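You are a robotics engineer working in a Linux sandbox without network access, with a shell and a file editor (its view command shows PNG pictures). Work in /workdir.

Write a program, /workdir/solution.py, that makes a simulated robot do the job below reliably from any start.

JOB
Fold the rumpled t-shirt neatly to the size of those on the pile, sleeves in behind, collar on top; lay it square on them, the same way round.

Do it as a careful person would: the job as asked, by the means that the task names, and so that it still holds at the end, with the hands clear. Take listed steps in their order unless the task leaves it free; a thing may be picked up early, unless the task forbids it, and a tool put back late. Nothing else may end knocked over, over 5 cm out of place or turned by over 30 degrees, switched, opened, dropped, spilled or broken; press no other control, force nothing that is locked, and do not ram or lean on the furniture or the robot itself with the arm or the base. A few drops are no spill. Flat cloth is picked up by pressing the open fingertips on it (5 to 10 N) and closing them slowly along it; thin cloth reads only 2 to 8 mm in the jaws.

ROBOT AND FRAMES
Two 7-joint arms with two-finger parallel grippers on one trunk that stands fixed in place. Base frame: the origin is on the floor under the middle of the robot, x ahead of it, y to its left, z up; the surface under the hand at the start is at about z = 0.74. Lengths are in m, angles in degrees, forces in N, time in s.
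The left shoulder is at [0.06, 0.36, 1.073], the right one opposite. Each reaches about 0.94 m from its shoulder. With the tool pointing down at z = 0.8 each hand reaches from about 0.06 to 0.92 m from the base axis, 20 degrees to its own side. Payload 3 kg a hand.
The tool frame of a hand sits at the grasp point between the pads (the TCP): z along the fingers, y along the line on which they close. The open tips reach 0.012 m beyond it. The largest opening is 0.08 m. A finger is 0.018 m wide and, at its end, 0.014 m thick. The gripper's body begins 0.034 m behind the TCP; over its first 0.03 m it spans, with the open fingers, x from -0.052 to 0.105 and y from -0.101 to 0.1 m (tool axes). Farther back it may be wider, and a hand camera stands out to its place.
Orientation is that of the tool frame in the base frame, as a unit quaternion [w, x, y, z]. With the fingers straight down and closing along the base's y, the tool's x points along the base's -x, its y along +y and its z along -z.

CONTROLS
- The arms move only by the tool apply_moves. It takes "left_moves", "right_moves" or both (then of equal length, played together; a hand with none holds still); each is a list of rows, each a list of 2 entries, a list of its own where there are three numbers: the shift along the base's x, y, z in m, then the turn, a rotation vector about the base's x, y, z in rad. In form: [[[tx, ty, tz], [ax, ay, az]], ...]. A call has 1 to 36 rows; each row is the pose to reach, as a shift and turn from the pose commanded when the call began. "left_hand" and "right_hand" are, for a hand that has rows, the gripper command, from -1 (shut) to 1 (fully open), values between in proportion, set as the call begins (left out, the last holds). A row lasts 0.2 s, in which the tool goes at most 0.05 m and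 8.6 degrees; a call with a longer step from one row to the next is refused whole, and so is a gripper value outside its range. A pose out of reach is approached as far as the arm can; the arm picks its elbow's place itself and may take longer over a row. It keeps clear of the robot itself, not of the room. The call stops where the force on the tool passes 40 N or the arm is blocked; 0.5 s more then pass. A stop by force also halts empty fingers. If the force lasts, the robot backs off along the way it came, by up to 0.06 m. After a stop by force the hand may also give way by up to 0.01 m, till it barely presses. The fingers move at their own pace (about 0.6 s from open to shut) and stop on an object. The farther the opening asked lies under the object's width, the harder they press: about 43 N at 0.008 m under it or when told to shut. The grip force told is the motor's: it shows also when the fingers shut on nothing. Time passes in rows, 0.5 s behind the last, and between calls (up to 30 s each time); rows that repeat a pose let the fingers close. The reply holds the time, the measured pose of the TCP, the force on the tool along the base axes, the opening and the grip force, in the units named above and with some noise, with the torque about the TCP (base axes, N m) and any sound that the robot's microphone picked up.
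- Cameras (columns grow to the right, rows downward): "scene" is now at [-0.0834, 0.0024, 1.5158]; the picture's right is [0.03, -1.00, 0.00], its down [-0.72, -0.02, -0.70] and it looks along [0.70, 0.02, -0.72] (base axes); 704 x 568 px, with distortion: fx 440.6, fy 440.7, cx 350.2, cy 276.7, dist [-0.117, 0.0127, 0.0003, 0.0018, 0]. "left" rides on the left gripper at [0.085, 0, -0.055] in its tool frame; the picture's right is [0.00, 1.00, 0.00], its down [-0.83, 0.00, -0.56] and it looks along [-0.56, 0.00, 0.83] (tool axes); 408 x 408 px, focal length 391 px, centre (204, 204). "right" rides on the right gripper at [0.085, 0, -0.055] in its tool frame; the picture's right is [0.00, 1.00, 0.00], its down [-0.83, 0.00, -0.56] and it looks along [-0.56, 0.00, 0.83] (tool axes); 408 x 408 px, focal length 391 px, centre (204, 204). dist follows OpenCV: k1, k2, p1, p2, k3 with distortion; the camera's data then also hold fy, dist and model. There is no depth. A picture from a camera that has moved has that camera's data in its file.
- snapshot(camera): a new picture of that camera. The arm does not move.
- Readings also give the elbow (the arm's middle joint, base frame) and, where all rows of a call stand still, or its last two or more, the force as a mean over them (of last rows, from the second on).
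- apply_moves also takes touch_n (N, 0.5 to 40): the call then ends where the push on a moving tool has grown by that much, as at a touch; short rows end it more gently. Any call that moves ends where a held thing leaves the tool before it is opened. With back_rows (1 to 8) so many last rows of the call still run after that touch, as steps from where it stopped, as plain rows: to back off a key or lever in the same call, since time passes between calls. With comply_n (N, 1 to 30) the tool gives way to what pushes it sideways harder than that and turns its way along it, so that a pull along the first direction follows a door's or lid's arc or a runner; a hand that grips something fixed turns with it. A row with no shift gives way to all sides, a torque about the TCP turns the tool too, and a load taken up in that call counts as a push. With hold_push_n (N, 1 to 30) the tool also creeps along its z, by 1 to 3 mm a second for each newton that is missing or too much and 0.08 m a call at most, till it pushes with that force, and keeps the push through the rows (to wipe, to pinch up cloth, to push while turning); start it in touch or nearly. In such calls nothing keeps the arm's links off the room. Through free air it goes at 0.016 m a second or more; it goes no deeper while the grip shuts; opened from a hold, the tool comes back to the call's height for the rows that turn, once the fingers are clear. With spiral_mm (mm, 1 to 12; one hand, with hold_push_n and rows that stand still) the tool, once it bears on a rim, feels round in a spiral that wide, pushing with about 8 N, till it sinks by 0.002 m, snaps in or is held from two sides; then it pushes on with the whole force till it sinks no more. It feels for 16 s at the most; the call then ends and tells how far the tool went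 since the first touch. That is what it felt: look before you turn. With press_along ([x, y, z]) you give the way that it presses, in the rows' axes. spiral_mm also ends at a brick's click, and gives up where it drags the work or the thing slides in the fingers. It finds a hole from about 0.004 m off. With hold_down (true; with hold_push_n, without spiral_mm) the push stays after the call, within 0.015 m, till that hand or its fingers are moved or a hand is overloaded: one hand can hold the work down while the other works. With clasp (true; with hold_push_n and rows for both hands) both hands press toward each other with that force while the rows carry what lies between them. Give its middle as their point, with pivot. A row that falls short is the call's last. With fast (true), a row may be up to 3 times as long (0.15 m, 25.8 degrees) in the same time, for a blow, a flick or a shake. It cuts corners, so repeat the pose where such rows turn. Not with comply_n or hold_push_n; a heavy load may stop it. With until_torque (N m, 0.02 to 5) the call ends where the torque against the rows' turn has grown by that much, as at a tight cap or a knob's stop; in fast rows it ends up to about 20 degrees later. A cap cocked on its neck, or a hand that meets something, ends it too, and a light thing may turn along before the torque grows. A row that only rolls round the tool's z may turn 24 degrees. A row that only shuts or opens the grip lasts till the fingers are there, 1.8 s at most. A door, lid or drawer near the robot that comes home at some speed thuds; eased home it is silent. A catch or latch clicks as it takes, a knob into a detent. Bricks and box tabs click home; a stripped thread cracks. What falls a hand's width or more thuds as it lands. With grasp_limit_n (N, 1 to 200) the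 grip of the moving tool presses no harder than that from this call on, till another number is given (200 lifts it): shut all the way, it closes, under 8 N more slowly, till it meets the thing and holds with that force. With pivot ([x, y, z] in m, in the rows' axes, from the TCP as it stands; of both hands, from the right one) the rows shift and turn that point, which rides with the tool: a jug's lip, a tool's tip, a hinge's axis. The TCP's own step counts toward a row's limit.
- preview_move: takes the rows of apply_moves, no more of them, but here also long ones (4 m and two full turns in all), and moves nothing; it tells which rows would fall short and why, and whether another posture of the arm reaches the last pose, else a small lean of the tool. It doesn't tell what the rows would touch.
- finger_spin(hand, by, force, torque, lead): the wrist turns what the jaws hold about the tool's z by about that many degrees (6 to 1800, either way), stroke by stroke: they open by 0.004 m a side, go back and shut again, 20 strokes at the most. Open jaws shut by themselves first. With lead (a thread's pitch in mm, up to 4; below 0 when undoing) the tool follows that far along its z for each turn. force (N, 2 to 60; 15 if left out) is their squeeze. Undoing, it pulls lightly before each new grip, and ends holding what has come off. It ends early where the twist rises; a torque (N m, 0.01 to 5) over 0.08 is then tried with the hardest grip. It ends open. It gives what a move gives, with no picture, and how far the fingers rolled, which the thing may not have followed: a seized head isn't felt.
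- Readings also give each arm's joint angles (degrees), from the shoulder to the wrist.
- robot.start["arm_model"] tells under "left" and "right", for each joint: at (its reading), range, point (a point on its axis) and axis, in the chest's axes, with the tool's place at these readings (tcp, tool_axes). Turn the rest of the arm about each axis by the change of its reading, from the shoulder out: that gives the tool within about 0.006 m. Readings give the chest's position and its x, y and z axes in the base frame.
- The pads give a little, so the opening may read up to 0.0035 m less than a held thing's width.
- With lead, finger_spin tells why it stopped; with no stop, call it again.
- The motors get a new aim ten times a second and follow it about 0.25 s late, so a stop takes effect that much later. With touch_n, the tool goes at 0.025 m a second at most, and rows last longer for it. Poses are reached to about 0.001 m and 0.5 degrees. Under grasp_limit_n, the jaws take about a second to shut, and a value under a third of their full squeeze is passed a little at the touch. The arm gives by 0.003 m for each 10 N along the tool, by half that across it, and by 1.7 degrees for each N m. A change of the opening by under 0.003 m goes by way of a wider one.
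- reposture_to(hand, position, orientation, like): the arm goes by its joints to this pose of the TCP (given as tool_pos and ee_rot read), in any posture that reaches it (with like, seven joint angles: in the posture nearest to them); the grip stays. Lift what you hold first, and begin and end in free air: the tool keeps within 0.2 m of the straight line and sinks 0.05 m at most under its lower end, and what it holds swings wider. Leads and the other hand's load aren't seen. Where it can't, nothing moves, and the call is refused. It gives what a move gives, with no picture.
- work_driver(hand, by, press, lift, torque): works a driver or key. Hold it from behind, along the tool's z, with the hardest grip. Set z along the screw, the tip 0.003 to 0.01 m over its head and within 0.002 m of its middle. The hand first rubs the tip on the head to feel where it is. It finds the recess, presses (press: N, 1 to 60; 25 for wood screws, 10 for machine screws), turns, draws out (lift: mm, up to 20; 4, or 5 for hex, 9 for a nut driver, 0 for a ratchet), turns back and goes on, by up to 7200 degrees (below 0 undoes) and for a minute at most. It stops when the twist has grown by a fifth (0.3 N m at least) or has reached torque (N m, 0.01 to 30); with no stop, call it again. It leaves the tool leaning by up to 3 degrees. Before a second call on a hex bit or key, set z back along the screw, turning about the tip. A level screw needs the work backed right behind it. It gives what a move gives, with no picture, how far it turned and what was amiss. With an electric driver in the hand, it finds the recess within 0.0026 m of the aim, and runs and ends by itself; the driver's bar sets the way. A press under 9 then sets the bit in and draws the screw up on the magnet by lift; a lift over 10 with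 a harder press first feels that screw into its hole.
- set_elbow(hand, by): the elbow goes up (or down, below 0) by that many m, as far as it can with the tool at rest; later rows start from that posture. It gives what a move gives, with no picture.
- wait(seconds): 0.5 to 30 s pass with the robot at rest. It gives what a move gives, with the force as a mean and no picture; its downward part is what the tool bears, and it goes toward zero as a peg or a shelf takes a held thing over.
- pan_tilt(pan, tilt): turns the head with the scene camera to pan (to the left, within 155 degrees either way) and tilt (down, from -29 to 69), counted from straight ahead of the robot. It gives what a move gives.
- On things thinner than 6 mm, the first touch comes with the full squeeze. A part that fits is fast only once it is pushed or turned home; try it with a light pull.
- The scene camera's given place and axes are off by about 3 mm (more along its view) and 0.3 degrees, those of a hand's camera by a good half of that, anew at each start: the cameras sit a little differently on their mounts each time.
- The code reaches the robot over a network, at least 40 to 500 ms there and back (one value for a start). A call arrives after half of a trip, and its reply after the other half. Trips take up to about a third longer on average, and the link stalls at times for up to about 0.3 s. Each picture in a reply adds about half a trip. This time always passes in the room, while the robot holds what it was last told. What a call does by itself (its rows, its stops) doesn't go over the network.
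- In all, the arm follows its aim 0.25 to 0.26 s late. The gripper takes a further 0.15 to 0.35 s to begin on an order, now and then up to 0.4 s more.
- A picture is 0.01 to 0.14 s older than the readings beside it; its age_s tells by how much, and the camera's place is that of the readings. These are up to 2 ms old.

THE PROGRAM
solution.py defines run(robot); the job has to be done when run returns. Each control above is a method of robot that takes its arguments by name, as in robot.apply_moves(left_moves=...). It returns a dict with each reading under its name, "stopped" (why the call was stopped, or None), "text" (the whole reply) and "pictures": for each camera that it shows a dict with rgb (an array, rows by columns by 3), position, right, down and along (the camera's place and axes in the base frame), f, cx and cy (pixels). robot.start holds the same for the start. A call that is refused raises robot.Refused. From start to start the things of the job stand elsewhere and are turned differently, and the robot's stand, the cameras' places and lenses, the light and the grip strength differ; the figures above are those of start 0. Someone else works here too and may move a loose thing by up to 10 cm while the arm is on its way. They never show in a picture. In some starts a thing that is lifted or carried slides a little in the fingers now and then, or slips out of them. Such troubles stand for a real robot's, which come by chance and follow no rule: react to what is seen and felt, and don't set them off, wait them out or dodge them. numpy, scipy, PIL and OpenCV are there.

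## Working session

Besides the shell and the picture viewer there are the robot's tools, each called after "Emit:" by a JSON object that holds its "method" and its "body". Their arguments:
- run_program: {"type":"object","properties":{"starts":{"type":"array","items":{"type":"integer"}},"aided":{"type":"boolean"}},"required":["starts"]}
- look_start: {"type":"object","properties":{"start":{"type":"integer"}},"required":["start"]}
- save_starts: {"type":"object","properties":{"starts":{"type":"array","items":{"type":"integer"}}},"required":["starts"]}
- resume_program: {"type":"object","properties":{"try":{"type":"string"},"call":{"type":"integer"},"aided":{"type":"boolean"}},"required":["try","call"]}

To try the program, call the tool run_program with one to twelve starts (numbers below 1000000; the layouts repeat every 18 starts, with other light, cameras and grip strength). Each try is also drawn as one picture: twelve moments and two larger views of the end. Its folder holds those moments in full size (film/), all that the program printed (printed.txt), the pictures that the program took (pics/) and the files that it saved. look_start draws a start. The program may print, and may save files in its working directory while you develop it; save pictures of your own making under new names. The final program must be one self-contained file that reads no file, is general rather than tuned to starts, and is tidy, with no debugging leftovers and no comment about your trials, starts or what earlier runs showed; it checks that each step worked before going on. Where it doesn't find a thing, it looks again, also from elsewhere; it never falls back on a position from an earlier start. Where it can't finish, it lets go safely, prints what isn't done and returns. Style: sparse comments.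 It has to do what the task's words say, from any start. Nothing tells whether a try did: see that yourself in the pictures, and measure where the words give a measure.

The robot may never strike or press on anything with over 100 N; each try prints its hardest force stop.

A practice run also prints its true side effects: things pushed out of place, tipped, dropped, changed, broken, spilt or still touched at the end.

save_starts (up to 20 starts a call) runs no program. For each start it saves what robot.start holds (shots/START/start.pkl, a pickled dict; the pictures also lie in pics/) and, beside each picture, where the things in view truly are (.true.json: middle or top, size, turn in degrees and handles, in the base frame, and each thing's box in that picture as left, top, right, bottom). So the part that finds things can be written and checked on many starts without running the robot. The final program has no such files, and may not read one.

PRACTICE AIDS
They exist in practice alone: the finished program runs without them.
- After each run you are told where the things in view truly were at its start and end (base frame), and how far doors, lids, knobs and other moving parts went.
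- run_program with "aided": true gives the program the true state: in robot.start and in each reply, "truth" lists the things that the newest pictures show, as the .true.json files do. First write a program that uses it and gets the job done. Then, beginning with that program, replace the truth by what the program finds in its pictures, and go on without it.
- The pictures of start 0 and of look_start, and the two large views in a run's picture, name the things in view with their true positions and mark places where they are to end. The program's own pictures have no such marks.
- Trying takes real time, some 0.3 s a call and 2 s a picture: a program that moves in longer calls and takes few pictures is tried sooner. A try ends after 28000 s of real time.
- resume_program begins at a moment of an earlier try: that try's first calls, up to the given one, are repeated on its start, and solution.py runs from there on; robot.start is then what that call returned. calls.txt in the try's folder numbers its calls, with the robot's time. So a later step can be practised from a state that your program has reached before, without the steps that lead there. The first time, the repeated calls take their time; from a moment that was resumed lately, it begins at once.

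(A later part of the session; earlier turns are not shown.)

```bash
cd /workdir; ls; ls dev runs; wc -l dev/p*.py; cat dev/build.sh; cat dev/p1_core.py
```

```text
__pycache__
dev
pics
runs
shots
solution.py
start0
dev:
base.py
build.sh
e1.py
e2.py
e3.py
e4.py
e5.py
e6.py
mont.py
p1_core.py
p2_arms.py
p3_job.py
p9_debug.py
show.sh
util.py

runs:
002_start1
003_start0
004_start0
005_start0
005_start1
005_start12
005_start16
006_start1
007_start1
008_start0
008_start1
008_start12
008_start14
008_start16
009_start0
  250 dev/p1_core.py
  171 dev/p2_arms.py
  232 dev/p3_job.py
   46 dev/p9_debug.py
  699 total
#!/bin/bash
cd /workdir; cat dev/p1_core.py dev/p2_arms.py dev/p3_job.py dev/p9_debug.py "$@" > solution.py; python3 -m py_compile solution.py
"""Spread a rumpled t-shirt, fold it to the size of the pile and lay it on the pile.

Points and directions on the table are complex numbers x + iy in the base frame.
"""
import itertools

import cv2
import numpy as np
from scipy import ndimage
from scipy.spatial import cKDTree
from scipy.spatial.transform import Rotation

HANDS = ("left", "right")
SIDE = {"left": 1, "right": -1}
OTHER = {"left": "right", "right": "left"}
SHOULDER = {h: np.array([0.06, 0.36 * SIDE[h], 1.073]) for h in HANDS}
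TABLE_Z = 0.742
TIP = 0.012
ARM_SPAN = 0.705

CELL = 0.002
ORIGIN = 0.15 - 0.85j
GRID = ORIGIN + CELL * (np.arange(500)[:, None] + 1j * np.arange(950))


class Trouble(Exception):
    """A step did not work; the job goes on from a fresh look."""


def unit(z):
    return z / (np.abs(z) + 1e-12)


def dot(a, b):
    return (a * np.conj(b)).real


def xyz(p, z):
    return np.array([p.real, p.imag, z])


def flat(p):
    return complex(p[0], p[1])


def pairs(z):
    return np.stack([np.real(z), np.imag(z)], -1)


def heading(z):
    return float(np.degrees(np.angle(z)))


def toward(degrees):
    return np.exp(1j * np.radians(degrees))


# ---------------------------------------------------------------- pictures

def project(cam, points):
    """Pixel columns and rows of base-frame points, and their depth."""
    p = points - cam["position"]
    depth = p @ cam["along"]
    x, y = (p @ cam[axis] / np.maximum(depth, 1e-3) for axis in ("right", "down"))
    k1, k2, p1, p2, k3 = cam.get("dist", np.zeros(5))
    r = np.minimum(x * x + y * y, 2.0)
    s = 1 + k1 * r + k2 * r ** 2 + k3 * r ** 3
    u = cam["f"] * (x * s + 2 * p1 * x * y + p2 * (r + 2 * x * x)) + cam["cx"]
    v = cam.get("fy", cam["f"]) * (y * s + p1 * (r + 2 * y * y) + 2 * p2 * x * y) + cam["cy"]
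    return u, v, depth


def grey_balance(rgb):
    """Channel gains that make the room's grey surfaces neutral."""
    p = rgb.reshape(-1, 3)[::7].astype(np.float32)
    top = p.max(1)
    p = p[(top > 60) & (top < 245) & (top - p.min(1) < 0.25 * top)]
    return 1 / np.median(p / p.mean(1, keepdims=True), 0) if len(p) > 500 else np.ones(3)


def colours(rgb):
    """Where the shirts' teal and their print's yellow show."""
    r, g, b = np.moveaxis(rgb + 2, -1, 0)
    teal = (g - r > 0.15 * (g + r)) & (np.abs(g - b) < 0.1 * (g + b)) & (g - r > 8)
    yellow = (g - b > 0.15 * (g + b)) & (r > 0.6 * g) & (g > 0.65 * r) & (g > 45)
    return teal, yellow


def sample(cam, points):
    """The picture's colours at a grid of points, and which of them it shows."""
    u, v, _ = project(cam, points)
    u, v = u.astype(np.float32), v.astype(np.float32)
    return cv2.remap(cam["rgb"], u, v, cv2.INTER_LINEAR), cv2.remap(cam["usable"], u, v, cv2.INTER_NEAREST) > 0


class View:
    """A picture laid on the level plane at height z, as maps over GRID."""

    def __init__(self, cam, z=TABLE_Z + 0.004):
        self.cam = cam
        self.rgb, self.seen = sample(cam, np.dstack([GRID.real, GRID.imag, np.full(GRID.shape, z)]))
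        teal, yellow = colours(self.rgb)
        self.teal = teal & self.seen
        self.print = set_in(yellow & self.seen, self.teal)
        self.cloth = solid(self.teal | self.print)


def set_in(spots, ground):
    """Those spots whose rim lies largely on the ground."""
    count, labels = cv2.connectedComponents(spots.astype(np.uint8))
    rim = cv2.dilate(labels.astype(np.float32), np.ones((5, 5))).astype(int) * ~spots
    share = np.bincount(rim[ground], minlength=count) / np.maximum(np.bincount(rim.ravel(), minlength=count), 1)
    return spots & (share > 0.35)[labels]


def disc(radius):
    n = 2 * int(round(radius / CELL)) + 1
    return cv2.getStructuringElement(cv2.MORPH_ELLIPSE, (n, n))


def grow(mask, by):
    op = cv2.dilate if by > 0 else cv2.erode
    return op(mask.astype(np.uint8), disc(abs(by))) > 0


def solid(mask):
    """The mask without specks, cracks and holes."""
    mask = cv2.morphologyEx(mask.astype(np.uint8), cv2.MORPH_CLOSE, disc(0.002))
    rims, _ = cv2.findContours(mask, cv2.RETR_EXTERNAL, cv2.CHAIN_APPROX_SIMPLE)
    cv2.drawContours(mask, rims, -1, 1, -1)
    return cv2.morphologyEx(mask, cv2.MORPH_OPEN, disc(0.002)) > 0


def blobs(mask, least):
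    """Connected parts of at least that area, the largest first."""
    _, labels, stats, _ = cv2.connectedComponentsWithStats(mask.astype(np.uint8))
    sizes = stats[1:, cv2.CC_STAT_AREA] * CELL ** 2
    return [labels == i + 1 for i in np.argsort(-sizes) if sizes[i] >= least]


def area(mask):
    return np.count_nonzero(mask) * CELL ** 2


def cells(points):
    c = (np.asarray(points) - ORIGIN) / CELL
    return (np.clip(np.round(c.real).astype(int), 0, GRID.shape[0] - 1),
            np.clip(np.round(c.imag).astype(int), 0, GRID.shape[1] - 1))


def paint(polygon):
    mask = np.zeros(GRID.shape, np.uint8)
    corners = np.round(pairs((polygon - ORIGIN) / CELL)[:, ::-1] * 8).astype(np.int32)
    return cv2.fillPoly(mask, [corners], 1, shift=3) > 0


def overlap(a, b):
    return np.count_nonzero(a & b) / max(np.count_nonzero(a | b), 1)


class Outline:
    """A closed line, evenly sampled anticlockwise, with outward normals."""
    STEP = 0.004

    def __init__(self, polygon):
        if np.sum((np.conj(polygon) * np.roll(polygon, -1)).imag) < 0:
            polygon = polygon[::-1]
        ring = np.append(polygon, polygon[0])
        s = np.append(0, np.cumsum(np.abs(np.diff(ring))))
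        self.points = np.interp(np.arange(0, s[-1], self.STEP), s, ring)
        self.normals = -1j * unit(np.roll(self.points, -2) - np.roll(self.points, 2))

    @classmethod
    def of(cls, mask):
        rims, _ = cv2.findContours(mask.astype(np.uint8), cv2.RETR_EXTERNAL, cv2.CHAIN_APPROX_NONE)
        rim = max(rims, key=len)[:, 0].astype(float)
        rim = ndimage.gaussian_filter1d(rim, 1.0, axis=0, mode="wrap")
        return cls(ORIGIN + CELL * (rim[:, 1] + 1j * rim[:, 0]))

    def corners(self, least=40):
        """(point, inward direction, degrees that the line turns) for each convex corner."""
        back = unit(np.roll(self.points, 7) - self.points)
        ahead = unit(np.roll(self.points, -7) - self.points)
        turn = np.degrees(np.angle(ahead / -back))
        peaks = (turn >= least) & (turn == ndimage.maximum_filter1d(turn, 11, mode="wrap"))
        return [(self.points[i], unit(back[i] + ahead[i]), turn[i]) for i in np.flatnonzero(peaks)]


# ---------------------------------------------------------------- the shirt's cut

# From the middle of the hem: real part toward the collar, imaginary part to one side.
CUT = {"hem": 0.155j, "armpit": 0.245 + 0.155j, "cuff": 0.225 + 0.185j, "sleeve": 0.30 + 0.233j,
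       "shoulder": 0.39 + 0.15j, "neck": 0.44 + 0.06j}
NAPE = 0.425
PATTERN = np.array([*CUT.values(), NAPE, *np.conj(list(CUT.values()))[::-1]])
PATTERN_LINE = Outline(PATTERN)
PATTERN_TREE = cKDTree(np.hstack([pairs(PATTERN_LINE.points), 0.03 * pairs(PATTERN_LINE.normals)]))


class Layout:
    """The flat pattern set on the table so that it explains as much as it can of an outline."""

    def __init__(self, mask):
        self.mask, self.line = mask, Outline.of(mask)
        fits = [self.refine(*guess) for guess in self.guesses()]
        self.score, self.origin, self.axis = max(fits, key=lambda f: f[0])
        self.match = overlap(mask, paint(self.place(PATTERN)))
        self.corners = self.line.corners()

    def place(self, z):
        return self.origin + self.axis * z

    def local(self, z):
        return (z - self.origin) / self.axis

    def guesses(self):
        p, n = self.line.points[::2], self.line.normals[::2]
        q, m = PATTERN_LINE.points[::2], PATTERN_LINE.normals[::2]
        centre, found = p.mean(), []
        for axis in toward(np.arange(0, 360, 6)):
            i, j = np.nonzero(dot(n[:, None], m * axis) > 0.98)
            votes = (p[i] - (q[j] - 0.22) * axis - centre) / 0.01
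            hist = np.histogram2d(votes.real, votes.imag, 61, [[-30.5, 30.5]] * 2)[0]
            hist = ndimage.gaussian_filter(hist, 0.9)
            a, b = np.unravel_index(hist.argmax(), hist.shape)
            found.append((hist.max(), centre + 0.01 * complex(a - 30, b - 30) - 0.22 * axis, axis))
        return [f[1:] for f in sorted(found, key=lambda f: -f[0])[:24]]

    def refine(self, origin, axis):
        p, n = self.line.points[::2], self.line.normals[::2]
        for width in (0.025, 0.02, 0.015, 0.012, 0.01, 0.01):
            z = (p - origin) / axis
            gap, j = PATTERN_TREE.query(np.hstack([pairs(z), 0.03 * pairs(n / axis)]))
            q, m = PATTERN_LINE.points[j], PATTERN_LINE.normals[j]
            w = np.exp(-0.5 * (gap / width) ** 2)
            rows = np.stack([m.real, m.imag, dot(1j * (q - 0.22), m)], 1)
            step = np.linalg.solve(rows.T @ (rows * w[:, None]) + np.diag([0.5, 0.5, 0.02]), rows.T @ (w * dot(z - q, m)))
            origin += axis * (complex(step[0], step[1]) - 0.22j * step[2])
            axis *= np.exp(1j * step[2])
        ring = pairs(PATTERN).astype(np.float32)
        beyond = np.array([cv2.pointPolygonTest(ring, (c.real, c.imag), True) for c in z]) < -0.02
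        return 2 * Outline.STEP * (w.sum() - 0.5 * beyond.sum()), origin, axis

    def corner(self, name, side, within=0.025):
        """The outline's corner at that point of the pattern, if it shows."""
        z = CUT[name] if side > 0 else np.conj(CUT[name])
        i = int(np.argmin(np.abs(PATTERN - z)))
        inward = self.axis * unit(unit(PATTERN[i - 1] - z) + unit(PATTERN[(i + 1) % len(PATTERN)] - z))
        near = [c for c in self.corners if abs(c[0] - self.place(z)) < within and dot(c[1], inward) > 0.8]
        return min(near, key=lambda c: abs(c[0] - self.place(z)), default=None)
```

```bash
cd /workdir; cat dev/p2_arms.py; cat dev/p9_debug.py
```

```text
# ---------------------------------------------------------------- arms

DOWN = Rotation.from_quat([0, 1, 0, 0])
BODY = np.array([[x, y, z] for x in np.linspace(-0.052, 0.105, 9) for y in np.linspace(-0.101, 0.101, 11)
                 for z in (-0.034, -0.064, -0.1)])


class Pose:
    """A hand's place, the heading that its camera faces, and the fingers' lean from straight down (degrees)."""

    def __init__(self, p, z, yaw, lean=0j):
        self.p, self.z, self.yaw, self.lean = complex(p), float(z), float(yaw), complex(lean)

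    def but(self, **changes):
        return Pose(**{**vars(self), **changes})

    def blend(self, other, s):
        return Pose(**{k: v + s * (getattr(other, k) - v) for k, v in vars(self).items()})

    @property
    def position(self):
        return xyz(self.p, self.z)

    @property
    def rotation(self):
        return tilt(self.lean) * Rotation.from_euler("z", self.yaw, degrees=True) * DOWN

    def body(self):
        return self.position + self.rotation.apply(BODY)


def tilt(lean):
    return Rotation.from_rotvec(xyz(-1j * lean, 0), degrees=True)


def wrist_yaw(hand, yaw):
    """The same heading, counted within the turn that this wrist can make."""
    middle = -70 * SIDE[hand]
    return (yaw - middle + 180) % 360 - 180 + middle


def span(hand, pose):
    """How far the wrist has to be from the shoulder."""
    fingers = tilt(pose.lean).apply([0, 0, -1])
    v = pose.position - 0.207 * fingers - SHOULDER[hand]
    along = v @ fingers
    return float(np.hypot(along, np.linalg.norm(v - along * fingers) - 0.088))


def leaning(hand, pose, margin=0.015):
    """The pose with as much more lean away from the shoulder as the reach asks and the table allows."""
    away, best = unit(pose.p - flat(SHOULDER[hand])), pose
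    for more in range(3, 66, 3):
        trial = pose.but(lean=pose.lean + more * away)
        if span(hand, best) <= ARM_SPAN - margin or trial.body()[:, 2].min() < TABLE_Z + 0.012:
            break
        best = trial
    return best


def hand_gap(a, b):
    return float(cKDTree(a.body()).query(b.body())[0].min())


class Arms:
    def __init__(self, robot):
        self.robot, self.now = robot, robot.start
        self.gains = {name: grey_balance(cam["rgb"]) for name, cam in robot.start["pictures"].items()}
        self.shut = set()

    def call(self, name, **args):
        try:
            reply = getattr(self.robot, name)(**args)
        except self.robot.Refused as why:
            raise Trouble(f"{name} was refused: {why}")
        if "left_tool_pos" in reply:
            self.now = reply
        return reply

    def position(self, hand):
        return np.array(self.now[hand + "_tool_pos"], float)

    def rotation(self, hand):
        return Rotation.from_quat(np.roll(self.now[hand + "_ee_rot"], -1))

    def pose(self, hand):
        rotation, position = self.rotation(hand), self.position(hand)
        fingers = rotation.apply([0, 0, 1])
        lean = unit(flat(fingers)) * np.degrees(np.arccos(np.clip(-fingers[2], -1, 1)))
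        yaw = heading(flat((tilt(lean).inv() * rotation).apply([-1, 0, 0])))
        return Pose(flat(position), position[2], wrist_yaw(hand, yaw), lean)

    def holds(self, hand):
        return hand in self.shut and self.now[hand + "_grip_width"] > 0.0005

    def push(self, hand):
        return self.now[hand + "_wrist_force"][2]

    def picture(self, name):
        cam = dict(self.call("snapshot", camera=name)["pictures"][name])
        cam["rgb"] = cv2.GaussianBlur((cam["rgb"] * self.gains.get(name, 1.0)).astype(np.float32), (0, 0), 0.6)
        usable = np.ones(cam["rgb"].shape[:2], np.uint8)
        if name in HANDS:
            usable[int(0.72 * len(usable)):] = 0
        for hand in HANDS:
            if hand != name:
                self.blot_out(hand, cam, usable)
        cam["usable"] = usable
        return cam

    def blot_out(self, hand, cam, usable):
        """Mark where this arm may hide the table in a picture."""
        tcp, rotation = self.position(hand), self.rotation(hand)
        joints = [SHOULDER[hand] - [0, 0, 0.3], SHOULDER[hand], np.array(self.now[hand + "_elbow"]),
                  tcp + rotation.apply([0, 0, -0.21]), tcp + rotation.apply([0, 0, -0.13])]
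        balls = [(a + s * (b - a), 0.085) for a, b in zip(joints, joints[1:]) for s in np.linspace(0, 1, 10)]
        balls += [(tcp + rotation.apply([0, y, -0.065]), 0.04) for y in np.linspace(-0.08, 0.08, 5)]
        balls += [(tcp + rotation.apply([0.085, 0, -0.055]), 0.025), (tcp + rotation.apply([0, 0, -0.015]), 0.022)]
        for centre, radius in balls:
            u, v, depth = project(cam, centre)
            if depth > 0.15 and depth > 0.6 * np.linalg.norm(centre - cam["position"]):
                cv2.circle(usable, (int(u), int(v)), int(cam["f"] * radius / depth), 0, -1)

    def rows(self, route, step):
        """Short steps through a list of stops, each a pose for every hand that moves."""
        here, rows = {h: self.pose(h) for h in route[0]}, []
        for stop in route:
            count = max(max(np.linalg.norm(stop[h].position - here[h].position) / step,
                            np.hypot(stop[h].yaw - here[h].yaw, abs(stop[h].lean - here[h].lean)) / 7.8) for h in here)
            count = max(1, int(np.ceil(count)))
            rows += [{h: here[h].blend(stop[h], (k + 1) / count) for h in here} for k in range(count)]
            here = stop
        return rows

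    def shifts(self, rows):
        return {h + "_moves": [[(row[h].position - self.position(h)).tolist(),
                                (row[h].rotation * self.rotation(h).inv()).as_rotvec().tolist()] for row in rows]
                for h in rows[0]}

    def grips(self, opening):
        for hand, width in opening.items():
            (self.shut.add if width == 0 else self.shut.discard)(hand)
        return {h + "_hand": width / 0.04 - 1 for h, width in opening.items()}

    def move(self, *route, step=0.045, opening=None, slack=0.015, **options):
        """Go through the stops; raise Trouble on a lost hold, a blow or a pose not reached."""
        rows = self.rows(route, step)
        grips = self.grips(opening or {})
        held = [h for h in HANDS if self.holds(h)]
        for i in range(0, len(rows), 33):
            part = rows[i:i + 33]
            reply = self.call("apply_moves", **self.shifts(part), **grips, **options)
            if not all(self.holds(h) for h in held):
                raise Trouble("the cloth slipped out of a hand")
            if reply["stopped"] and "touch_n" in options:
                return False
            short = max(np.linalg.norm(pose.position - self.position(h)) for h, pose in part[-1].items())
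            if short > slack:
                raise Trouble(f"a move ended {short:.3f} m short ({reply['stopped'] or 'out of reach'})")
        return True

    def can(self, *route):
        rows = self.rows(route, 0.1)
        rows = rows[::-1][::len(rows) // 36 + 1][::-1]
        return "fall short" not in self.call("preview_move", **self.shifts(rows))["text"]

    def stand(self, hands, rows, opening=None, **options):
        still = {h + "_moves": [[[0, 0, 0], [0, 0, 0]]] * rows for h in hands}
        self.call("apply_moves", **still, **self.grips(opening or {}), **options)


# ---- development only
import time as _time
_count = [0, 0]


def note(*a):
    with open("log.txt", "a") as f:
        print(*[np.round(x, 3) if isinstance(x, (complex, float)) else x for x in a], file=f)


def draw(job, tag, points=(), layout=None, lines=()):
    _count[1] += 1
    rgb = job.views[0].rgb.copy()
    im = (255 * (rgb[:, :, ::-1].clip(0, 255) / 255) ** 0.75).astype(np.uint8).copy()
    im[cells(Outline.of(job.shirt).points)] = (0, 0, 255)
    if layout is not None:
        im[cells(layout.place(PATTERN_LINE.points))] = (255, 255, 255)
    for l in lines:
        im[cells(Outline(np.array(l)).points)] = (255, 0, 0)
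    for p in points:
        i, j = cells(p)
        cv2.circle(im, (int(j), int(i)), 3, (255, 0, 255), 1)
    i, j = cells(complex(job.edge, job.middle))
    im = im[max(i - 40, 0):i + 300, max(j - 270, 0):j + 200][::-1, ::-1]
    cv2.imwrite(f"d{_count[1]:02d}_{tag}.png", im)
    np.savez_compressed(f"d{_count[1]:02d}_{tag}.npz", shirt=job.shirt, print=job.print, edge=job.edge, middle=job.middle)
    note("draw", _count[1], tag, "after call", _count[0])


_plain = Arms.call


def _logged(self, name, **args):
    t = _time.time()
    r = _plain(self, name, **args)
    _count[0] += 1
    if name != "snapshot":
        extra = [l[:200] for l in r["text"].splitlines() if "short" in l or "sound" in l]
        note(f"[{_count[0]}] {name[:5]} t={r.get('clock')} real={_time.time() - t:.0f} {(r.get('stopped') or '')[:70]} {extra or ''}",
             *[f"{h[0]}:{np.round(self.position(h), 3).tolist()} w={self.now[h + '_grip_width'] * 1000:.1f} F={self.now[h + '_wrist_force']} e={np.round(self.now[h + '_elbow'], 2).tolist()}" for h in HANDS])
    return r


Arms.call = _logged
```

```bash
cd /workdir; cat dev/p3_job.py; cat dev/mont.py dev/util.py dev/show.sh
```

```text
# ---------------------------------------------------------------- the job

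JAWS = 0.046
HANG_Z = TABLE_Z + 0.53


class Job:
    def __init__(self, robot):
        self.arms = Arms(robot)

    def find_room(self):
        """Find the pile, the table's front edge and the free strip beside the pile."""
        view = View(self.arms.picture("scene"))
        parts = blobs(view.cloth, 0.02)
        piles = [b for b in parts if 0.003 < area(b & view.print) < 0.01 and boxiness(b) > 0.85]
        if not piles:
            raise Trouble("the pile was not found")
        self.pile_mask = pile = max(piles, key=boxiness)
        self.pile = GRID[pile].mean()
        self.right_limit = GRID[pile].imag.max()
        r, g, b = np.moveaxis(view.rgb + 2, -1, 0)
        wood = view.seen & (r - b > 0.1 * (r + b)) & (r > g) & ~grow(view.cloth, 0.01) & (GRID.real < self.pile.real)
        strip = np.abs(GRID[0].imag - self.right_limit - 0.2) < 0.2
        share = wood[:, strip].mean(1)
        if share.max() < 0.3:
            raise Trouble("the table's edge was not found")
        self.edge = GRID[np.flatnonzero(share > 0.5 * share.max())[-1], 0].real
        vivid = view.seen & (np.ptp(view.rgb, axis=-1) > 0.35 * view.rgb.max(-1)) & (view.rgb.max(-1) > 40)
        shirts = np.any([grow(b, 0.02) for b in parts], 0)
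        clutter = grow(grow(vivid & ~shirts, -0.002), 0.01) & (np.abs(GRID.real - self.edge - 0.32) < 0.29)
        clutter &= GRID.imag > self.right_limit + 0.3
        self.clutter = clutter
        self.left_limit = GRID[clutter].imag.min(initial=self.right_limit + 0.8)
        self.middle = float(np.clip(0, self.right_limit + 0.28, max(self.left_limit - 0.28, self.right_limit + 0.28)))
        note("room", self.pile, self.edge, self.right_limit, self.left_limit, self.middle)

    def parked(self, hand):
        return leaning(hand, Pose(complex(self.edge + 0.23, self.middle + 0.26 * SIDE[hand]), 1.14, -90 * SIDE[hand]))

    def park(self, hands=HANDS):
        now = {h: self.arms.pose(h) for h in hands}
        raised = {h: leaning(h, p.but(z=max(p.z, TABLE_Z + 0.13), p=p.p + 0.02j * SIDE[h])) for h, p in now.items()}
        self.arms.move(raised, {h: self.parked(h) for h in hands}, opening=dict.fromkeys(hands, JAWS), slack=0.05)

    def survey(self, cameras=("scene", *HANDS)):
        """The shirt's footprint: what no camera shows as bare table."""
        views = [View(self.arms.picture(name)) for name in cameras]
        cloth = np.any([v.cloth for v in views], 0)
        for name, v in zip(cameras, views):
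            cloth &= ~v.seen | grow(v.cloth, 0.004 if name == "scene" else 0.002)
        on_table = (GRID.real > self.edge - 0.04) & (GRID.imag > self.pile.imag - 0.1) & ~grow(self.pile_mask, 0.008)
        parts = [b for b in blobs(cloth & on_table, 0.012) if area(b & self.clutter) < 0.3 * area(b)]
        if not parts:
            raise Trouble("the shirt was not found")
        self.shirt = parts[0]
        self.print = max((v.print & self.shirt for v in views), key=area)
        self.views = views
        return self.shirt

    def pinch_poses(self, hand, point, closing):
        """(cost, pose) for the ways in which this hand can set both fingertips on a point."""
        found = []
        for off, flip, lean in itertools.product(range(-75, 90, 15), (0, 180), (0, 7, 14, -10, -20, -30)):
            yaw = wrist_yaw(hand, heading(closing) + 90 + off + flip)
            pose = Pose(point, TABLE_Z + TIP, yaw, lean * toward(yaw))
            twist = abs(yaw - heading(point - flat(SHOULDER[hand])) + 45 * SIDE[hand])
            if twist < 150 and span(hand, pose.but(z=pose.z + 0.03)) < ARM_SPAN:
                found.append((abs(off) / 30 + abs(lean) / 30 + max(0, twist - 60) / 90, pose))
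        return sorted(found, key=lambda f: f[0])

    def plan_pinch(self, spots):
        """The best poses for {hand: (point, closing direction)}, with their cost; None if there are none."""
        choices = [self.pinch_poses(h, *spot)[:14] for h, spot in spots.items()]
        for choice in sorted(itertools.product(*choices), key=lambda c: sum(f[0] for f in c)):
            poses = [f[1] for f in choice]
            if len(poses) == 1 or hand_gap(*poses) > 0.035:
                return sum(f[0] for f in choice), dict(zip(spots, poses))
        return None

    def drift(self, hand, point):
        """How far the cloth round a point lies from where the survey had it."""
        view = View(self.arms.picture(hand))
        i, j = cells(point)
        window = view.seen & (np.abs(GRID - point) < 0.06)
        rows, cols = np.nonzero(window)
        shown, mapped = view.cloth[window], self.shirt | self.pile_mask
        misses = {complex(a, b): np.mean(shown != mapped[np.clip(rows - a, 0, len(GRID) - 1), cols - b])
                  for a in range(-10, 11) for b in range(-10, 11)}
        best = min(misses, key=lambda s: misses[s] + 0.0004 * abs(s) ** 2)
        note("drift", hand, best * CELL, round(misses[best], 3), round(misses[0j], 3))
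        if misses[best] > 0.2:
            raise Trouble("the cloth is not where it was seen")
        return best * CELL

    def pinch(self, poses):
        arms = self.arms
        above = {h: p.but(z=TABLE_Z + 0.11) for h, p in poses.items()}
        arms.move(above, opening=dict.fromkeys(poses, JAWS), slack=0.03)
        poses = {h: p.but(p=p.p + self.drift(h, p.p)) for h, p in poses.items()}
        arms.move({h: p.but(z=p.z + 0.04) for h, p in poses.items()}, {h: p.but(z=p.z + 0.013) for h, p in poses.items()}, step=0.035)
        for _ in range(3):
            arms.stand(poses, 5, hold_push_n=7)
            if all(arms.push(h) > 2.5 for h in poses):
                break
        arms.stand(poses, 5, dict.fromkeys(poses, 0), hold_push_n=7)
        if not all(arms.holds(h) for h in poses):
            raise Trouble("the fingers shut on nothing")

    def let_go(self, hands, sweep=0j):
        arms = self.arms
        arms.stand(hands, 2, dict.fromkeys(hands, JAWS))
        now = {h: arms.pose(h) for h in hands}
        arms.move({h: leaning(h, p.but(p=p.p + sweep, z=p.z + 0.04)) for h, p in now.items()}, step=0.025, slack=0.05)

    def take_by_ends(self):
        """Hang the shirt from a corner, trail it out on the table and take the trailing tip as well."""
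        arms = self.arms
        centre = GRID[self.shirt].mean()
        options = []
        for point, inward, turn in Outline.of(self.shirt).corners(30):
            for hand in HANDS:
                plan = point.real > self.edge + 0.01 and self.plan_pinch({hand: (point + 0.02 * inward, inward)})
                if plan:
                    options.append((plan[0] * 0.3 - min(turn, 90) / 45 - abs(point - centre) / 0.05 + (hand == "right"), plan[1]))
        if not options:
            raise Trouble("no corner of the shirt is in reach")
        poses = min(options, key=lambda o: o[0])[1]
        first, = poses
        second, side = OTHER[first], SIDE[first]
        arms.move({second: self.parked(second).but(p=complex(0.5, min(self.middle, 0) - 0.45 * side + 0.0))}, slack=0.05)
        self.pinch(poses)
        x, yaw = self.edge + 0.16, -90 * side
        y = self.middle - 0.26 * side if side > 0 else self.middle + 0.2
        start = arms.pose(first)
        route = [start.but(z=TABLE_Z + 0.2), Pose(complex(x, y), HANG_Z + 0.05, yaw), Pose(complex(x, y + 0.04 * side), HANG_Z - 0.08, yaw),
                 Pose(complex(x, y + 0.52 * side), TABLE_Z + 0.12, yaw)]
        arms.move(*[{first: leaning(first, p)} for p in route], slack=0.04)
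        arms.move({second: self.parked(second)}, slack=0.05)
        self.survey(("scene", second))
        hand = arms.pose(first).p
        line = Outline.of(self.shirt)
        point, inward, turn = max(line.corners(35), key=lambda c: abs(c[0] - hand) + 0.0005 * min(c[2], 90))
        draw(self, "tip", [point])
        plan = self.plan_pinch({second: (point + 0.02 * inward, 1j * (hand - point))})
        if not plan:
            raise Trouble("the trailing tip is out of reach")
        self.pinch(plan[1])

    def hang_and_lay(self, least=0.0):
        """Lift what both hands hold, pull it taut and draw it out on the table, away from the robot."""
        arms = self.arms
        now = {h: arms.pose(h) for h in HANDS}
        across = now["left"].p - now["right"].p
        centre, width = (now["left"].p + now["right"].p) / 2, abs(across) - 0.02
        near = complex(max(self.edge - 0.02, 0.36), self.middle)

        def level(centre, z, width, across=1j, lean=8):
            return {h: leaning(h, Pose(centre + SIDE[h] * across * width / 2, z, heading(across) - 90 - 90 * SIDE[h],
                                       -lean * SIDE[h] * across)) for h in HANDS}

        raised = {h: leaning(h, p.but(p=p.p - 0.01 * SIDE[h] * unit(across), z=TABLE_Z + 0.14)) for h, p in now.items()}
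        route = [raised] + [level(centre + s * (near + 0.06 - centre), TABLE_Z + 0.14 + s * 0.39, width,
                                  unit(across) * (1j / unit(across)) ** s) for s in (0.33, 0.67, 1)]
        arms.move(*route, level(near + 0.06, HANG_Z, max(width, least)), slack=0.04)
        arms.move(level(near + 0.06, HANG_Z, 0.56), step=0.008, touch_n=2.2, slack=0.05)
        width = abs(arms.pose("left").p - arms.pose("right").p) - 0.008
        depth = self.hanging_depth(near + 0.06, width)
        far = near + depth + 0.16
        while far.real > near.real + 0.25 and any(span(h, p) > ARM_SPAN for h, p in level(far + 0.02, TABLE_Z + 0.04, width, lean=0).items()):
            far -= 0.01
        far = complex(min(far.real, self.edge + depth + 0.12), far.imag)
        note("lay", round(width, 3), round(depth, 3), near, far)
        arms.move(level(near, HANG_Z, width), level(near, TABLE_Z + max(depth - 0.05, 0.22), width),
                  level(far - 0.07, TABLE_Z + 0.08, width, lean=0), level(far, TABLE_Z + 0.04, width, lean=0), step=0.04, slack=0.04)
        self.let_go(HANDS, 0.02)

    def hanging_depth(self, centre, width):
        ys, zs = np.meshgrid(centre.imag + np.arange(-0.2, 0.2, CELL), np.arange(HANG_Z, TABLE_Z, -CELL))
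        rgb, seen = sample(self.arms.picture("scene"), np.dstack([np.full_like(ys, centre.real), ys, zs]))
        teal, yellow = colours(rgb)
        parts = blobs(teal & seen, 0.01)
        note("hang print", area(set_in(yellow, teal)))
        return CELL * np.flatnonzero(parts[0].any(1))[-1] if parts else 0.42

    def take_pair(self, layout):
        """Pinch two corners that share an edge of the pattern, if such show."""
        options = []
        for rank, ends in ((0, [("hem", 1), ("hem", -1)]), (2, [("hem", 1), ("sleeve", 1)]), (2, [("hem", -1), ("sleeve", -1)])):
            corners = [layout.corner(*end) for end in ends]
            if None in corners or min(c[0].real for c in corners) < self.edge + 0.005:
                continue
            points = [c[0] + 0.02 * c[1] for c in corners]
            for left, right in (points, points[::-1]):
                closing = 1j * unit(left - right)
                plan = (left - right).imag > -0.03 and self.plan_pinch({"left": (left, closing), "right": (right, closing)})
                if plan:
                    options.append((rank + plan[0] + 2 * abs(unit(left - right).real), plan[1], ends))
        for _, poses, ends in sorted(options, key=lambda o: o[0]):
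            if self.arms.can({h: p.but(z=TABLE_Z + 0.11) for h, p in poses.items()}, poses):
                note("pair", ends)
                self.pinch(poses)
                return True
        return False

    def spread(self):
        for round_ in range(4):
            try:
                self.park()
                layout = Layout(self.survey())
                note("layout", round(layout.score, 3), round(layout.match, 3), round(area(self.shirt), 4), round(area(self.print), 4))
                draw(self, "survey", [c[0] for c in layout.corners], layout)
                if round_ == 3:
                    return
                if not (layout.score > 0.5 and self.take_pair(layout)):
                    self.take_by_ends()
                self.hang_and_lay()
            except Trouble as why:
                note("TROUBLE", why)
                return


def boxiness(mask):
    (_, _), (a, b), _ = cv2.minAreaRect(np.argwhere(mask).astype(np.float32))
    return np.count_nonzero(mask) / max(a * b, 1)


def run(robot):
    job = Job(robot)
    job.find_room()
    job.spread()
import sys,cv2,numpy as np
out,cols,size=sys.argv[1],int(sys.argv[2]),int(sys.argv[3])
ims=[]
for f in sys.argv[4:]:
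    im=cv2.imread(f); s=size/im.shape[1]
    im=cv2.resize(im,None,fx=s,fy=s,interpolation=cv2.INTER_CUBIC if s>1 else cv2.INTER_AREA)
    cv2.putText(im,f.split('/')[-1][:-4],(3,14),0,0.45,(0,0,255),1); ims.append(im)
H=max(i.shape[0] for i in ims)
ims=[cv2.copyMakeBorder(i,0,H-i.shape[0],0,size-i.shape[1],0) for i in ims]
while len(ims)%cols: ims.append(ims[0]*0)
cv2.imwrite(out,np.vstack([np.hstack(ims[i:i+cols]) for i in range(0,len(ims),cols)]))
import json,cv2,numpy as np
def load(p):
    p=p[:-4] if p.endswith('.png') else p
    c=json.load(open(p+'.json')); c={k:(np.array(v) if isinstance(v,list) else v) for k,v in c.items()}
    c['rgb']=cv2.imread(p+'.png')[:,:,::-1].copy(); return c
def K(c): return np.array([[c['f'],0,c['cx']],[0,c.get('fy',c['f']),c['cy']],[0,0,1.]])
def ray(c,uv):
    n=cv2.undistortPoints(np.array(uv,float).reshape(-1,1,2),K(c),np.array(c.get('dist',[0.]*5),float)).reshape(-1,2)
    d=n[:,:1]*c['right']+n[:,1:]*c['down']+c['along']; return d/np.linalg.norm(d,axis=1,keepdims=True)
def onz(c,uv,z):
    d=ray(c,uv); return c['position']+d*((z-c['position'][2])/d[:,2])[:,None]
def tri(obs):
    A=np.zeros((3,3));b=np.zeros(3)
    for c,uv in obs:
        d=ray(c,uv)[0];M=np.eye(3)-np.outer(d,d);A+=M;b+=M@c['position']
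    return np.linalg.solve(A,b)
def proj(c,P):
    P=np.asarray(P,float)-c['position']; z=P@c['along']; x=P@c['right']/z; y=P@c['down']/z
    k1,k2,p1,p2,k3=c.get('dist',[0]*5); r=x*x+y*y; s=1+k1*r+k2*r*r+k3*r**3
    return np.stack([c['f']*(x*s+2*p1*x*y+p2*(r+2*x*x))+c['cx'],c.get('fy',c['f'])*(y*s+p1*(r+2*y*y)+2*p2*x*y)+c['cy']],-1)
def top(c,x0=0.2,x1=1.1,y0=-0.55,y1=0.55,res=0.0015,z=0.745,grid=True):
    xs=np.arange(x1,x0,-res);ys=np.arange(y1,y0,-res)
    X,Y=np.meshgrid(xs,ys,indexing='ij');uv=proj(c,np.stack([X,Y,np.full_like(X,z)],-1)).astype(np.float32)
    im=cv2.remap(c['rgb'],uv[...,0],uv[...,1],cv2.INTER_CUBIC)[:,:,::-1].copy()
    if grid:
        for x in np.arange(np.ceil(x0*10)/10,x1,0.1):
            for y in np.arange(np.ceil(y0*10)/10,y1,0.1):
                cv2.drawMarker(im,(int((y1-y)/res),int((x1-x)/res)),(0,0,255),cv2.MARKER_CROSS,5)
            cv2.putText(im,f'{x:.1f}',(0,int((x1-x)/res)+4),0,0.4,(0,0,255))
        for y in np.arange(np.ceil(y0*10)/10,y1,0.1): cv2.putText(im,f'{y:.1f}',(int((y1-y)/res)-10,10),0,0.4,(0,0,255))
    return im
def front(c,x,y0,y1,z0,z1,res=0.0008):
    zs=np.arange(z1,z0,-res);ys=np.arange(y1,y0,-res)
    Z,Y=np.meshgrid(zs,ys,indexing='ij');uv=proj(c,np.stack([np.full_like(Z,x),Y,Z],-1)).astype(np.float32)
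    im=cv2.remap(c['rgb'],uv[...,0],uv[...,1],cv2.INTER_CUBIC)[:,:,::-1].copy()
    for z in np.arange(np.ceil(z0*10)/10,z1,0.1):
        for y in np.arange(np.ceil(y0*10)/10,y1,0.1): cv2.drawMarker(im,(int((y1-y)/res),int((z1-z)/res)),(0,0,255),cv2.MARKER_CROSS,5)
    return im
def gam(im,g=0.7): return (255*(im/255.)**g).astype(np.uint8)
#!/bin/bash
# show.sh [cols] [size] [pattern]
cd /workdir; d=$(ls -d runs/* | tail -1); echo $d; sed -E 's/real=[0-9.]+ //; s/stop= \[\] //; s/apply_moves/mv/; s/ \[\]$//' $d/log.txt | grep -v snapshot | cut -c1-260 | tail -${4:-30}
python3 dev/mont.py pics/a.png ${1:-3} ${2:-660} $(ls $d/pics/*${3}*.png | grep -v '/000_')
```

Emit:
{"method": "run_program", "body": {"starts": [0,1,5,6,11,12,14,17]}}

```text
start 0: the program ran to its end; ended at 146 s after 74 calls; force stops 0; side effects: none; picture: runs/010_start0/film.png
truly, at the start (base frame, m): teal t-shirt middle [0.662, -0.037, 0.762]; folded teal t-shirt middle [0.615, -0.329, 0.771], turned -89.0 degrees; folded teal t-shirt middle [0.625, -0.325, 0.75], turned -91.0 degrees; capacitor block middle [0.63, -0.541, 0.766], turned -90.0 degrees; power resistor block middle [0.565, -0.541, 0.762], turned -90.0 degrees; diode block middle [0.695, -0.541, 0.76], turned 90.0 degrees; yellow lamp block middle [0.76, -0.541, 0.763], turned -90.0 degrees; toggle block middle [0.63, -0.593, 0.765], turned 90.0 degrees; diode block middle [0.565, -0.593, 0.76], turned -90.0 degrees
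truly, at the end (base frame, m): teal t-shirt middle [0.725, 0.058, 0.747]; folded teal t-shirt middle [0.615, -0.329, 0.771], turned -89.0 degrees; folded teal t-shirt middle [0.625, -0.325, 0.75], turned -91.0 degrees; switch block middle [0.725, 0.405, 0.749], turned -90.0 degrees; saddle clip middle [0.785, 0.405, 0.749], turned -90.0 degrees

start 1: the program ran to its end; ended at 205 s after 83 calls; force stops 2, the hardest at 40 N; side effects: none; picture: runs/010_start1/film.png
truly, at the start (base frame, m): teal t-shirt middle [0.593, -0.026, 0.762]; folded teal t-shirt middle [0.515, -0.33, 0.771], turned -89.0 degrees; folded teal t-shirt middle [0.525, -0.326, 0.75], turned -91.0 degrees; switch block middle [0.625, 0.405, 0.749], turned -90.0 degrees; yellow lamp block middle [0.66, -0.541, 0.763], turned -90.0 degrees; diode block middle [0.595, -0.541, 0.76], turned 90.0 degrees; power resistor block middle [0.725, -0.541, 0.762], turned -90.0 degrees; capacitor block middle [0.53, -0.541, 0.766], turned -90.0 degrees; saddle clip middle [0.685, 0.405, 0.749], turned -90.0 degrees; power resistor block middle [0.465, -0.541, 0.762], turned -90.0 degrees; buzzer block middle [0.66, -0.593, 0.762], turned -90.0 degrees; dimmer block middle [0.595, -0.593, 0.764], turned -90.0 degrees; bulb block middle [0.725, -0.593, 0.766], turned 90.0 degrees; toggle block middle [0.53, -0.593, 0.765], turned 90.0 degrees; buggy motor middle [0.755, 0.432, 0.747], turned 180.0 degrees; diode block middle [0.465, -0.593, 0.76], turned -90.0 degrees
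truly, at the end (base frame, m): teal t-shirt middle [0.656, 0.049, 0.745]; folded teal t-shirt middle [0.515, -0.33, 0.771], turned -89.0 degrees; folded teal t-shirt middle [0.525, -0.326, 0.75], turned -91.0 degrees; switch block middle [0.625, 0.405, 0.749], turned -90.0 degrees; saddle clip middle [0.685, 0.405, 0.749], turned -90.0 degrees

start 5: the program ran to its end; ended at 49 s after 23 calls; force stops 0; side effects: club shirt is still touched; picture: runs/010_start5/film.png
truly, at the start (base frame, m): teal t-shirt middle [0.719, 0.063, 0.762]; folded teal t-shirt middle [0.665, -0.279, 0.771], turned -89.0 degrees; folded teal t-shirt middle [0.675, -0.275, 0.75], turned -91.0 degrees; power resistor block middle [0.615, -0.491, 0.762], turned -90.0 degrees; capacitor block middle [0.68, -0.491, 0.766], turned -90.0 degrees; diode block middle [0.745, -0.491, 0.76], turned 90.0 degrees; diode block middle [0.615, -0.543, 0.76], turned -90.0 degrees
truly, at the end (base frame, m): teal t-shirt middle [0.476, -0.218, 1.038]

start 6: the program ran to its end; ended at 116 s after 66 calls; force stops 0; side effects: none; picture: runs/010_start6/film.png
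truly, at the start (base frame, m): teal t-shirt middle [0.531, -0.027, 0.762]; folded teal t-shirt middle [0.465, -0.33, 0.771], turned -89.0 degrees; folded teal t-shirt middle [0.475, -0.326, 0.75], turned -91.0 degrees; saddle clip middle [0.635, 0.405, 0.749], turned -90.0 degrees; switch block middle [0.575, 0.405, 0.749], turned -90.0 degrees; pusher propeller middle [0.785, 0.39, 0.746], turned -90.0 degrees; buggy motor middle [0.705, 0.432, 0.747], turned 180.0 degrees; capacitor block middle [0.48, -0.541, 0.766], turned -90.0 degrees; diode block middle [0.545, -0.541, 0.76], turned 90.0 degrees; power resistor block middle [0.415, -0.541, 0.762], turned -90.0 degrees; yellow lamp block middle [0.61, -0.541, 0.763], turned -90.0 degrees; power resistor block middle [0.675, -0.541, 0.762], turned -90.0 degrees; toggle block middle [0.48, -0.593, 0.765], turned 90.0 degrees; dimmer block middle [0.545, -0.593, 0.764], turned -90.0 degrees
truly, at the end (base frame, m): teal t-shirt middle [0.597, 0.031, 0.744]; folded teal t-shirt middle [0.465, -0.33, 0.771], turned -89.0 degrees; folded teal t-shirt middle [0.475, -0.326, 0.75], turned -91.0 degrees; switch block middle [0.575, 0.405, 0.749], turned -90.0 degrees; saddle clip middle [0.635, 0.405, 0.749], turned -90.0 degrees

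start 11: the program ran to its end; ended at 165 s after 77 calls; force stops 0; side effects: none; picture: runs/010_start11/film.png
truly, at the start (base frame, m): teal t-shirt middle [0.64, -0.182, 0.762]; folded teal t-shirt middle [0.615, -0.48, 0.771], turned -89.0 degrees; folded teal t-shirt middle [0.625, -0.476, 0.75], turned -91.0 degrees; power resistor block middle [0.565, -0.691, 0.762], turned -90.0 degrees; capacitor block middle [0.63, -0.691, 0.766], turned -90.0 degrees; switch block middle [0.725, 0.255, 0.749], turned -90.0 degrees; diode block middle [0.695, -0.691, 0.76], turned 90.0 degrees; diode block middle [0.565, -0.743, 0.76], turned -90.0 degrees
truly, at the end (base frame, m): teal t-shirt middle [0.742, -0.025, 0.746]; switch block middle [0.725, 0.255, 0.749], turned -90.0 degrees; folded teal t-shirt middle [0.615, -0.48, 0.771], turned -89.0 degrees; saddle clip middle [0.785, 0.255, 0.749], turned -90.0 degrees; folded teal t-shirt middle [0.625, -0.476, 0.75], turned -91.0 degrees

start 12: the program ran to its end; ended at 118 s after 65 calls; force stops 1, the hardest at 40 N; side effects: none; picture: runs/010_start12/film.png
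truly, at the start (base frame, m): teal t-shirt middle [0.535, -0.031, 0.762]; folded teal t-shirt middle [0.565, -0.329, 0.771], turned -89.0 degrees; folded teal t-shirt middle [0.575, -0.325, 0.75], turned -91.0 degrees; capacitor block middle [0.58, -0.541, 0.766], turned -90.0 degrees; power resistor block middle [0.515, -0.541, 0.762], turned -90.0 degrees; diode block middle [0.645, -0.541, 0.76], turned 90.0 degrees; toggle block middle [0.58, -0.593, 0.765], turned 90.0 degrees; diode block middle [0.515, -0.593, 0.76], turned -90.0 degrees; yellow lamp block middle [0.71, -0.541, 0.763], turned -90.0 degrees; dimmer block middle [0.645, -0.593, 0.764], turned -90.0 degrees; switch block middle [0.675, 0.405, 0.749], turned -90.0 degrees; buzzer block middle [0.71, -0.593, 0.762], turned -90.0 degrees; power resistor block middle [0.775, -0.541, 0.762], turned -90.0 degrees; saddle clip middle [0.735, 0.405, 0.749], turned -90.0 degrees
truly, at the end (base frame, m): teal t-shirt middle [0.679, 0.007, 0.746]; folded teal t-shirt middle [0.565, -0.329, 0.771], turned -89.0 degrees; folded teal t-shirt middle [0.575, -0.325, 0.75], turned -91.0 degrees; switch block middle [0.675, 0.405, 0.749], turned -90.0 degrees; saddle clip middle [0.735, 0.405, 0.749], turned -90.0 degrees

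start 14: the program ran to its end; ended at 134 s after 72 calls; force stops 0; side effects: none; picture: runs/010_start14/film.png
truly, at the start (base frame, m): teal t-shirt middle [0.554, -0.025, 0.762]; folded teal t-shirt middle [0.515, -0.279, 0.771], turned -89.0 degrees; folded teal t-shirt middle [0.525, -0.275, 0.75], turned -91.0 degrees; yellow lamp block middle [0.66, -0.491, 0.763], turned -90.0 degrees; diode block middle [0.595, -0.491, 0.76], turned 90.0 degrees; power resistor block middle [0.725, -0.491, 0.762], turned -90.0 degrees; capacitor block middle [0.53, -0.491, 0.766], turned -90.0 degrees; power resistor block middle [0.465, -0.491, 0.762], turned -90.0 degrees; buzzer block middle [0.66, -0.543, 0.762], turned -90.0 degrees; dimmer block middle [0.595, -0.543, 0.764], turned -90.0 degrees; switch block middle [0.625, 0.455, 0.749], turned -90.0 degrees; bulb block middle [0.725, -0.543, 0.766], turned 90.0 degrees; toggle block middle [0.53, -0.543, 0.765], turned 90.0 degrees; saddle clip middle [0.685, 0.455, 0.749], turned -90.0 degrees; diode block middle [0.465, -0.543, 0.76], turned -90.0 degrees; buggy motor middle [0.755, 0.482, 0.747], turned -180.0 degrees
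truly, at the end (base frame, m): teal t-shirt middle [0.657, 0.091, 0.745]; folded teal t-shirt middle [0.515, -0.279, 0.771], turned -89.0 degrees; folded teal t-shirt middle [0.525, -0.275, 0.75], turned -91.0 degrees; switch block middle [0.625, 0.455, 0.749], turned -90.0 degrees; saddle clip middle [0.685, 0.455, 0.749], turned -90.0 degrees

start 17: the program ran to its end; ended at 50 s after 22 calls; force stops 1, the hardest at 40 N; side effects: club shirt is still touched; picture: runs/010_start17/film.png
truly, at the start (base frame, m): teal t-shirt middle [0.583, 0.263, 0.762]; folded teal t-shirt middle [0.565, -0.03, 0.771], turned -89.0 degrees; folded teal t-shirt middle [0.575, -0.026, 0.75], turned -91.0 degrees; diode block middle [0.645, -0.241, 0.76], turned 90.0 degrees; capacitor block middle [0.58, -0.241, 0.766], turned -90.0 degrees; yellow lamp block middle [0.71, -0.241, 0.763], turned -90.0 degrees; power resistor block middle [0.515, -0.241, 0.762], turned -90.0 degrees; power resistor block middle [0.775, -0.241, 0.762], turned -90.0 degrees; dimmer block middle [0.645, -0.293, 0.764], turned -90.0 degrees; toggle block middle [0.58, -0.293, 0.765], turned 90.0 degrees; buzzer block middle [0.71, -0.293, 0.762], turned -90.0 degrees; diode block middle [0.515, -0.293, 0.76], turned -90.0 degrees; bulb block middle [0.775, -0.293, 0.766], turned 90.0 degrees
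truly, at the end (base frame, m): teal t-shirt middle [0.422, 0.022, 1.065]
```

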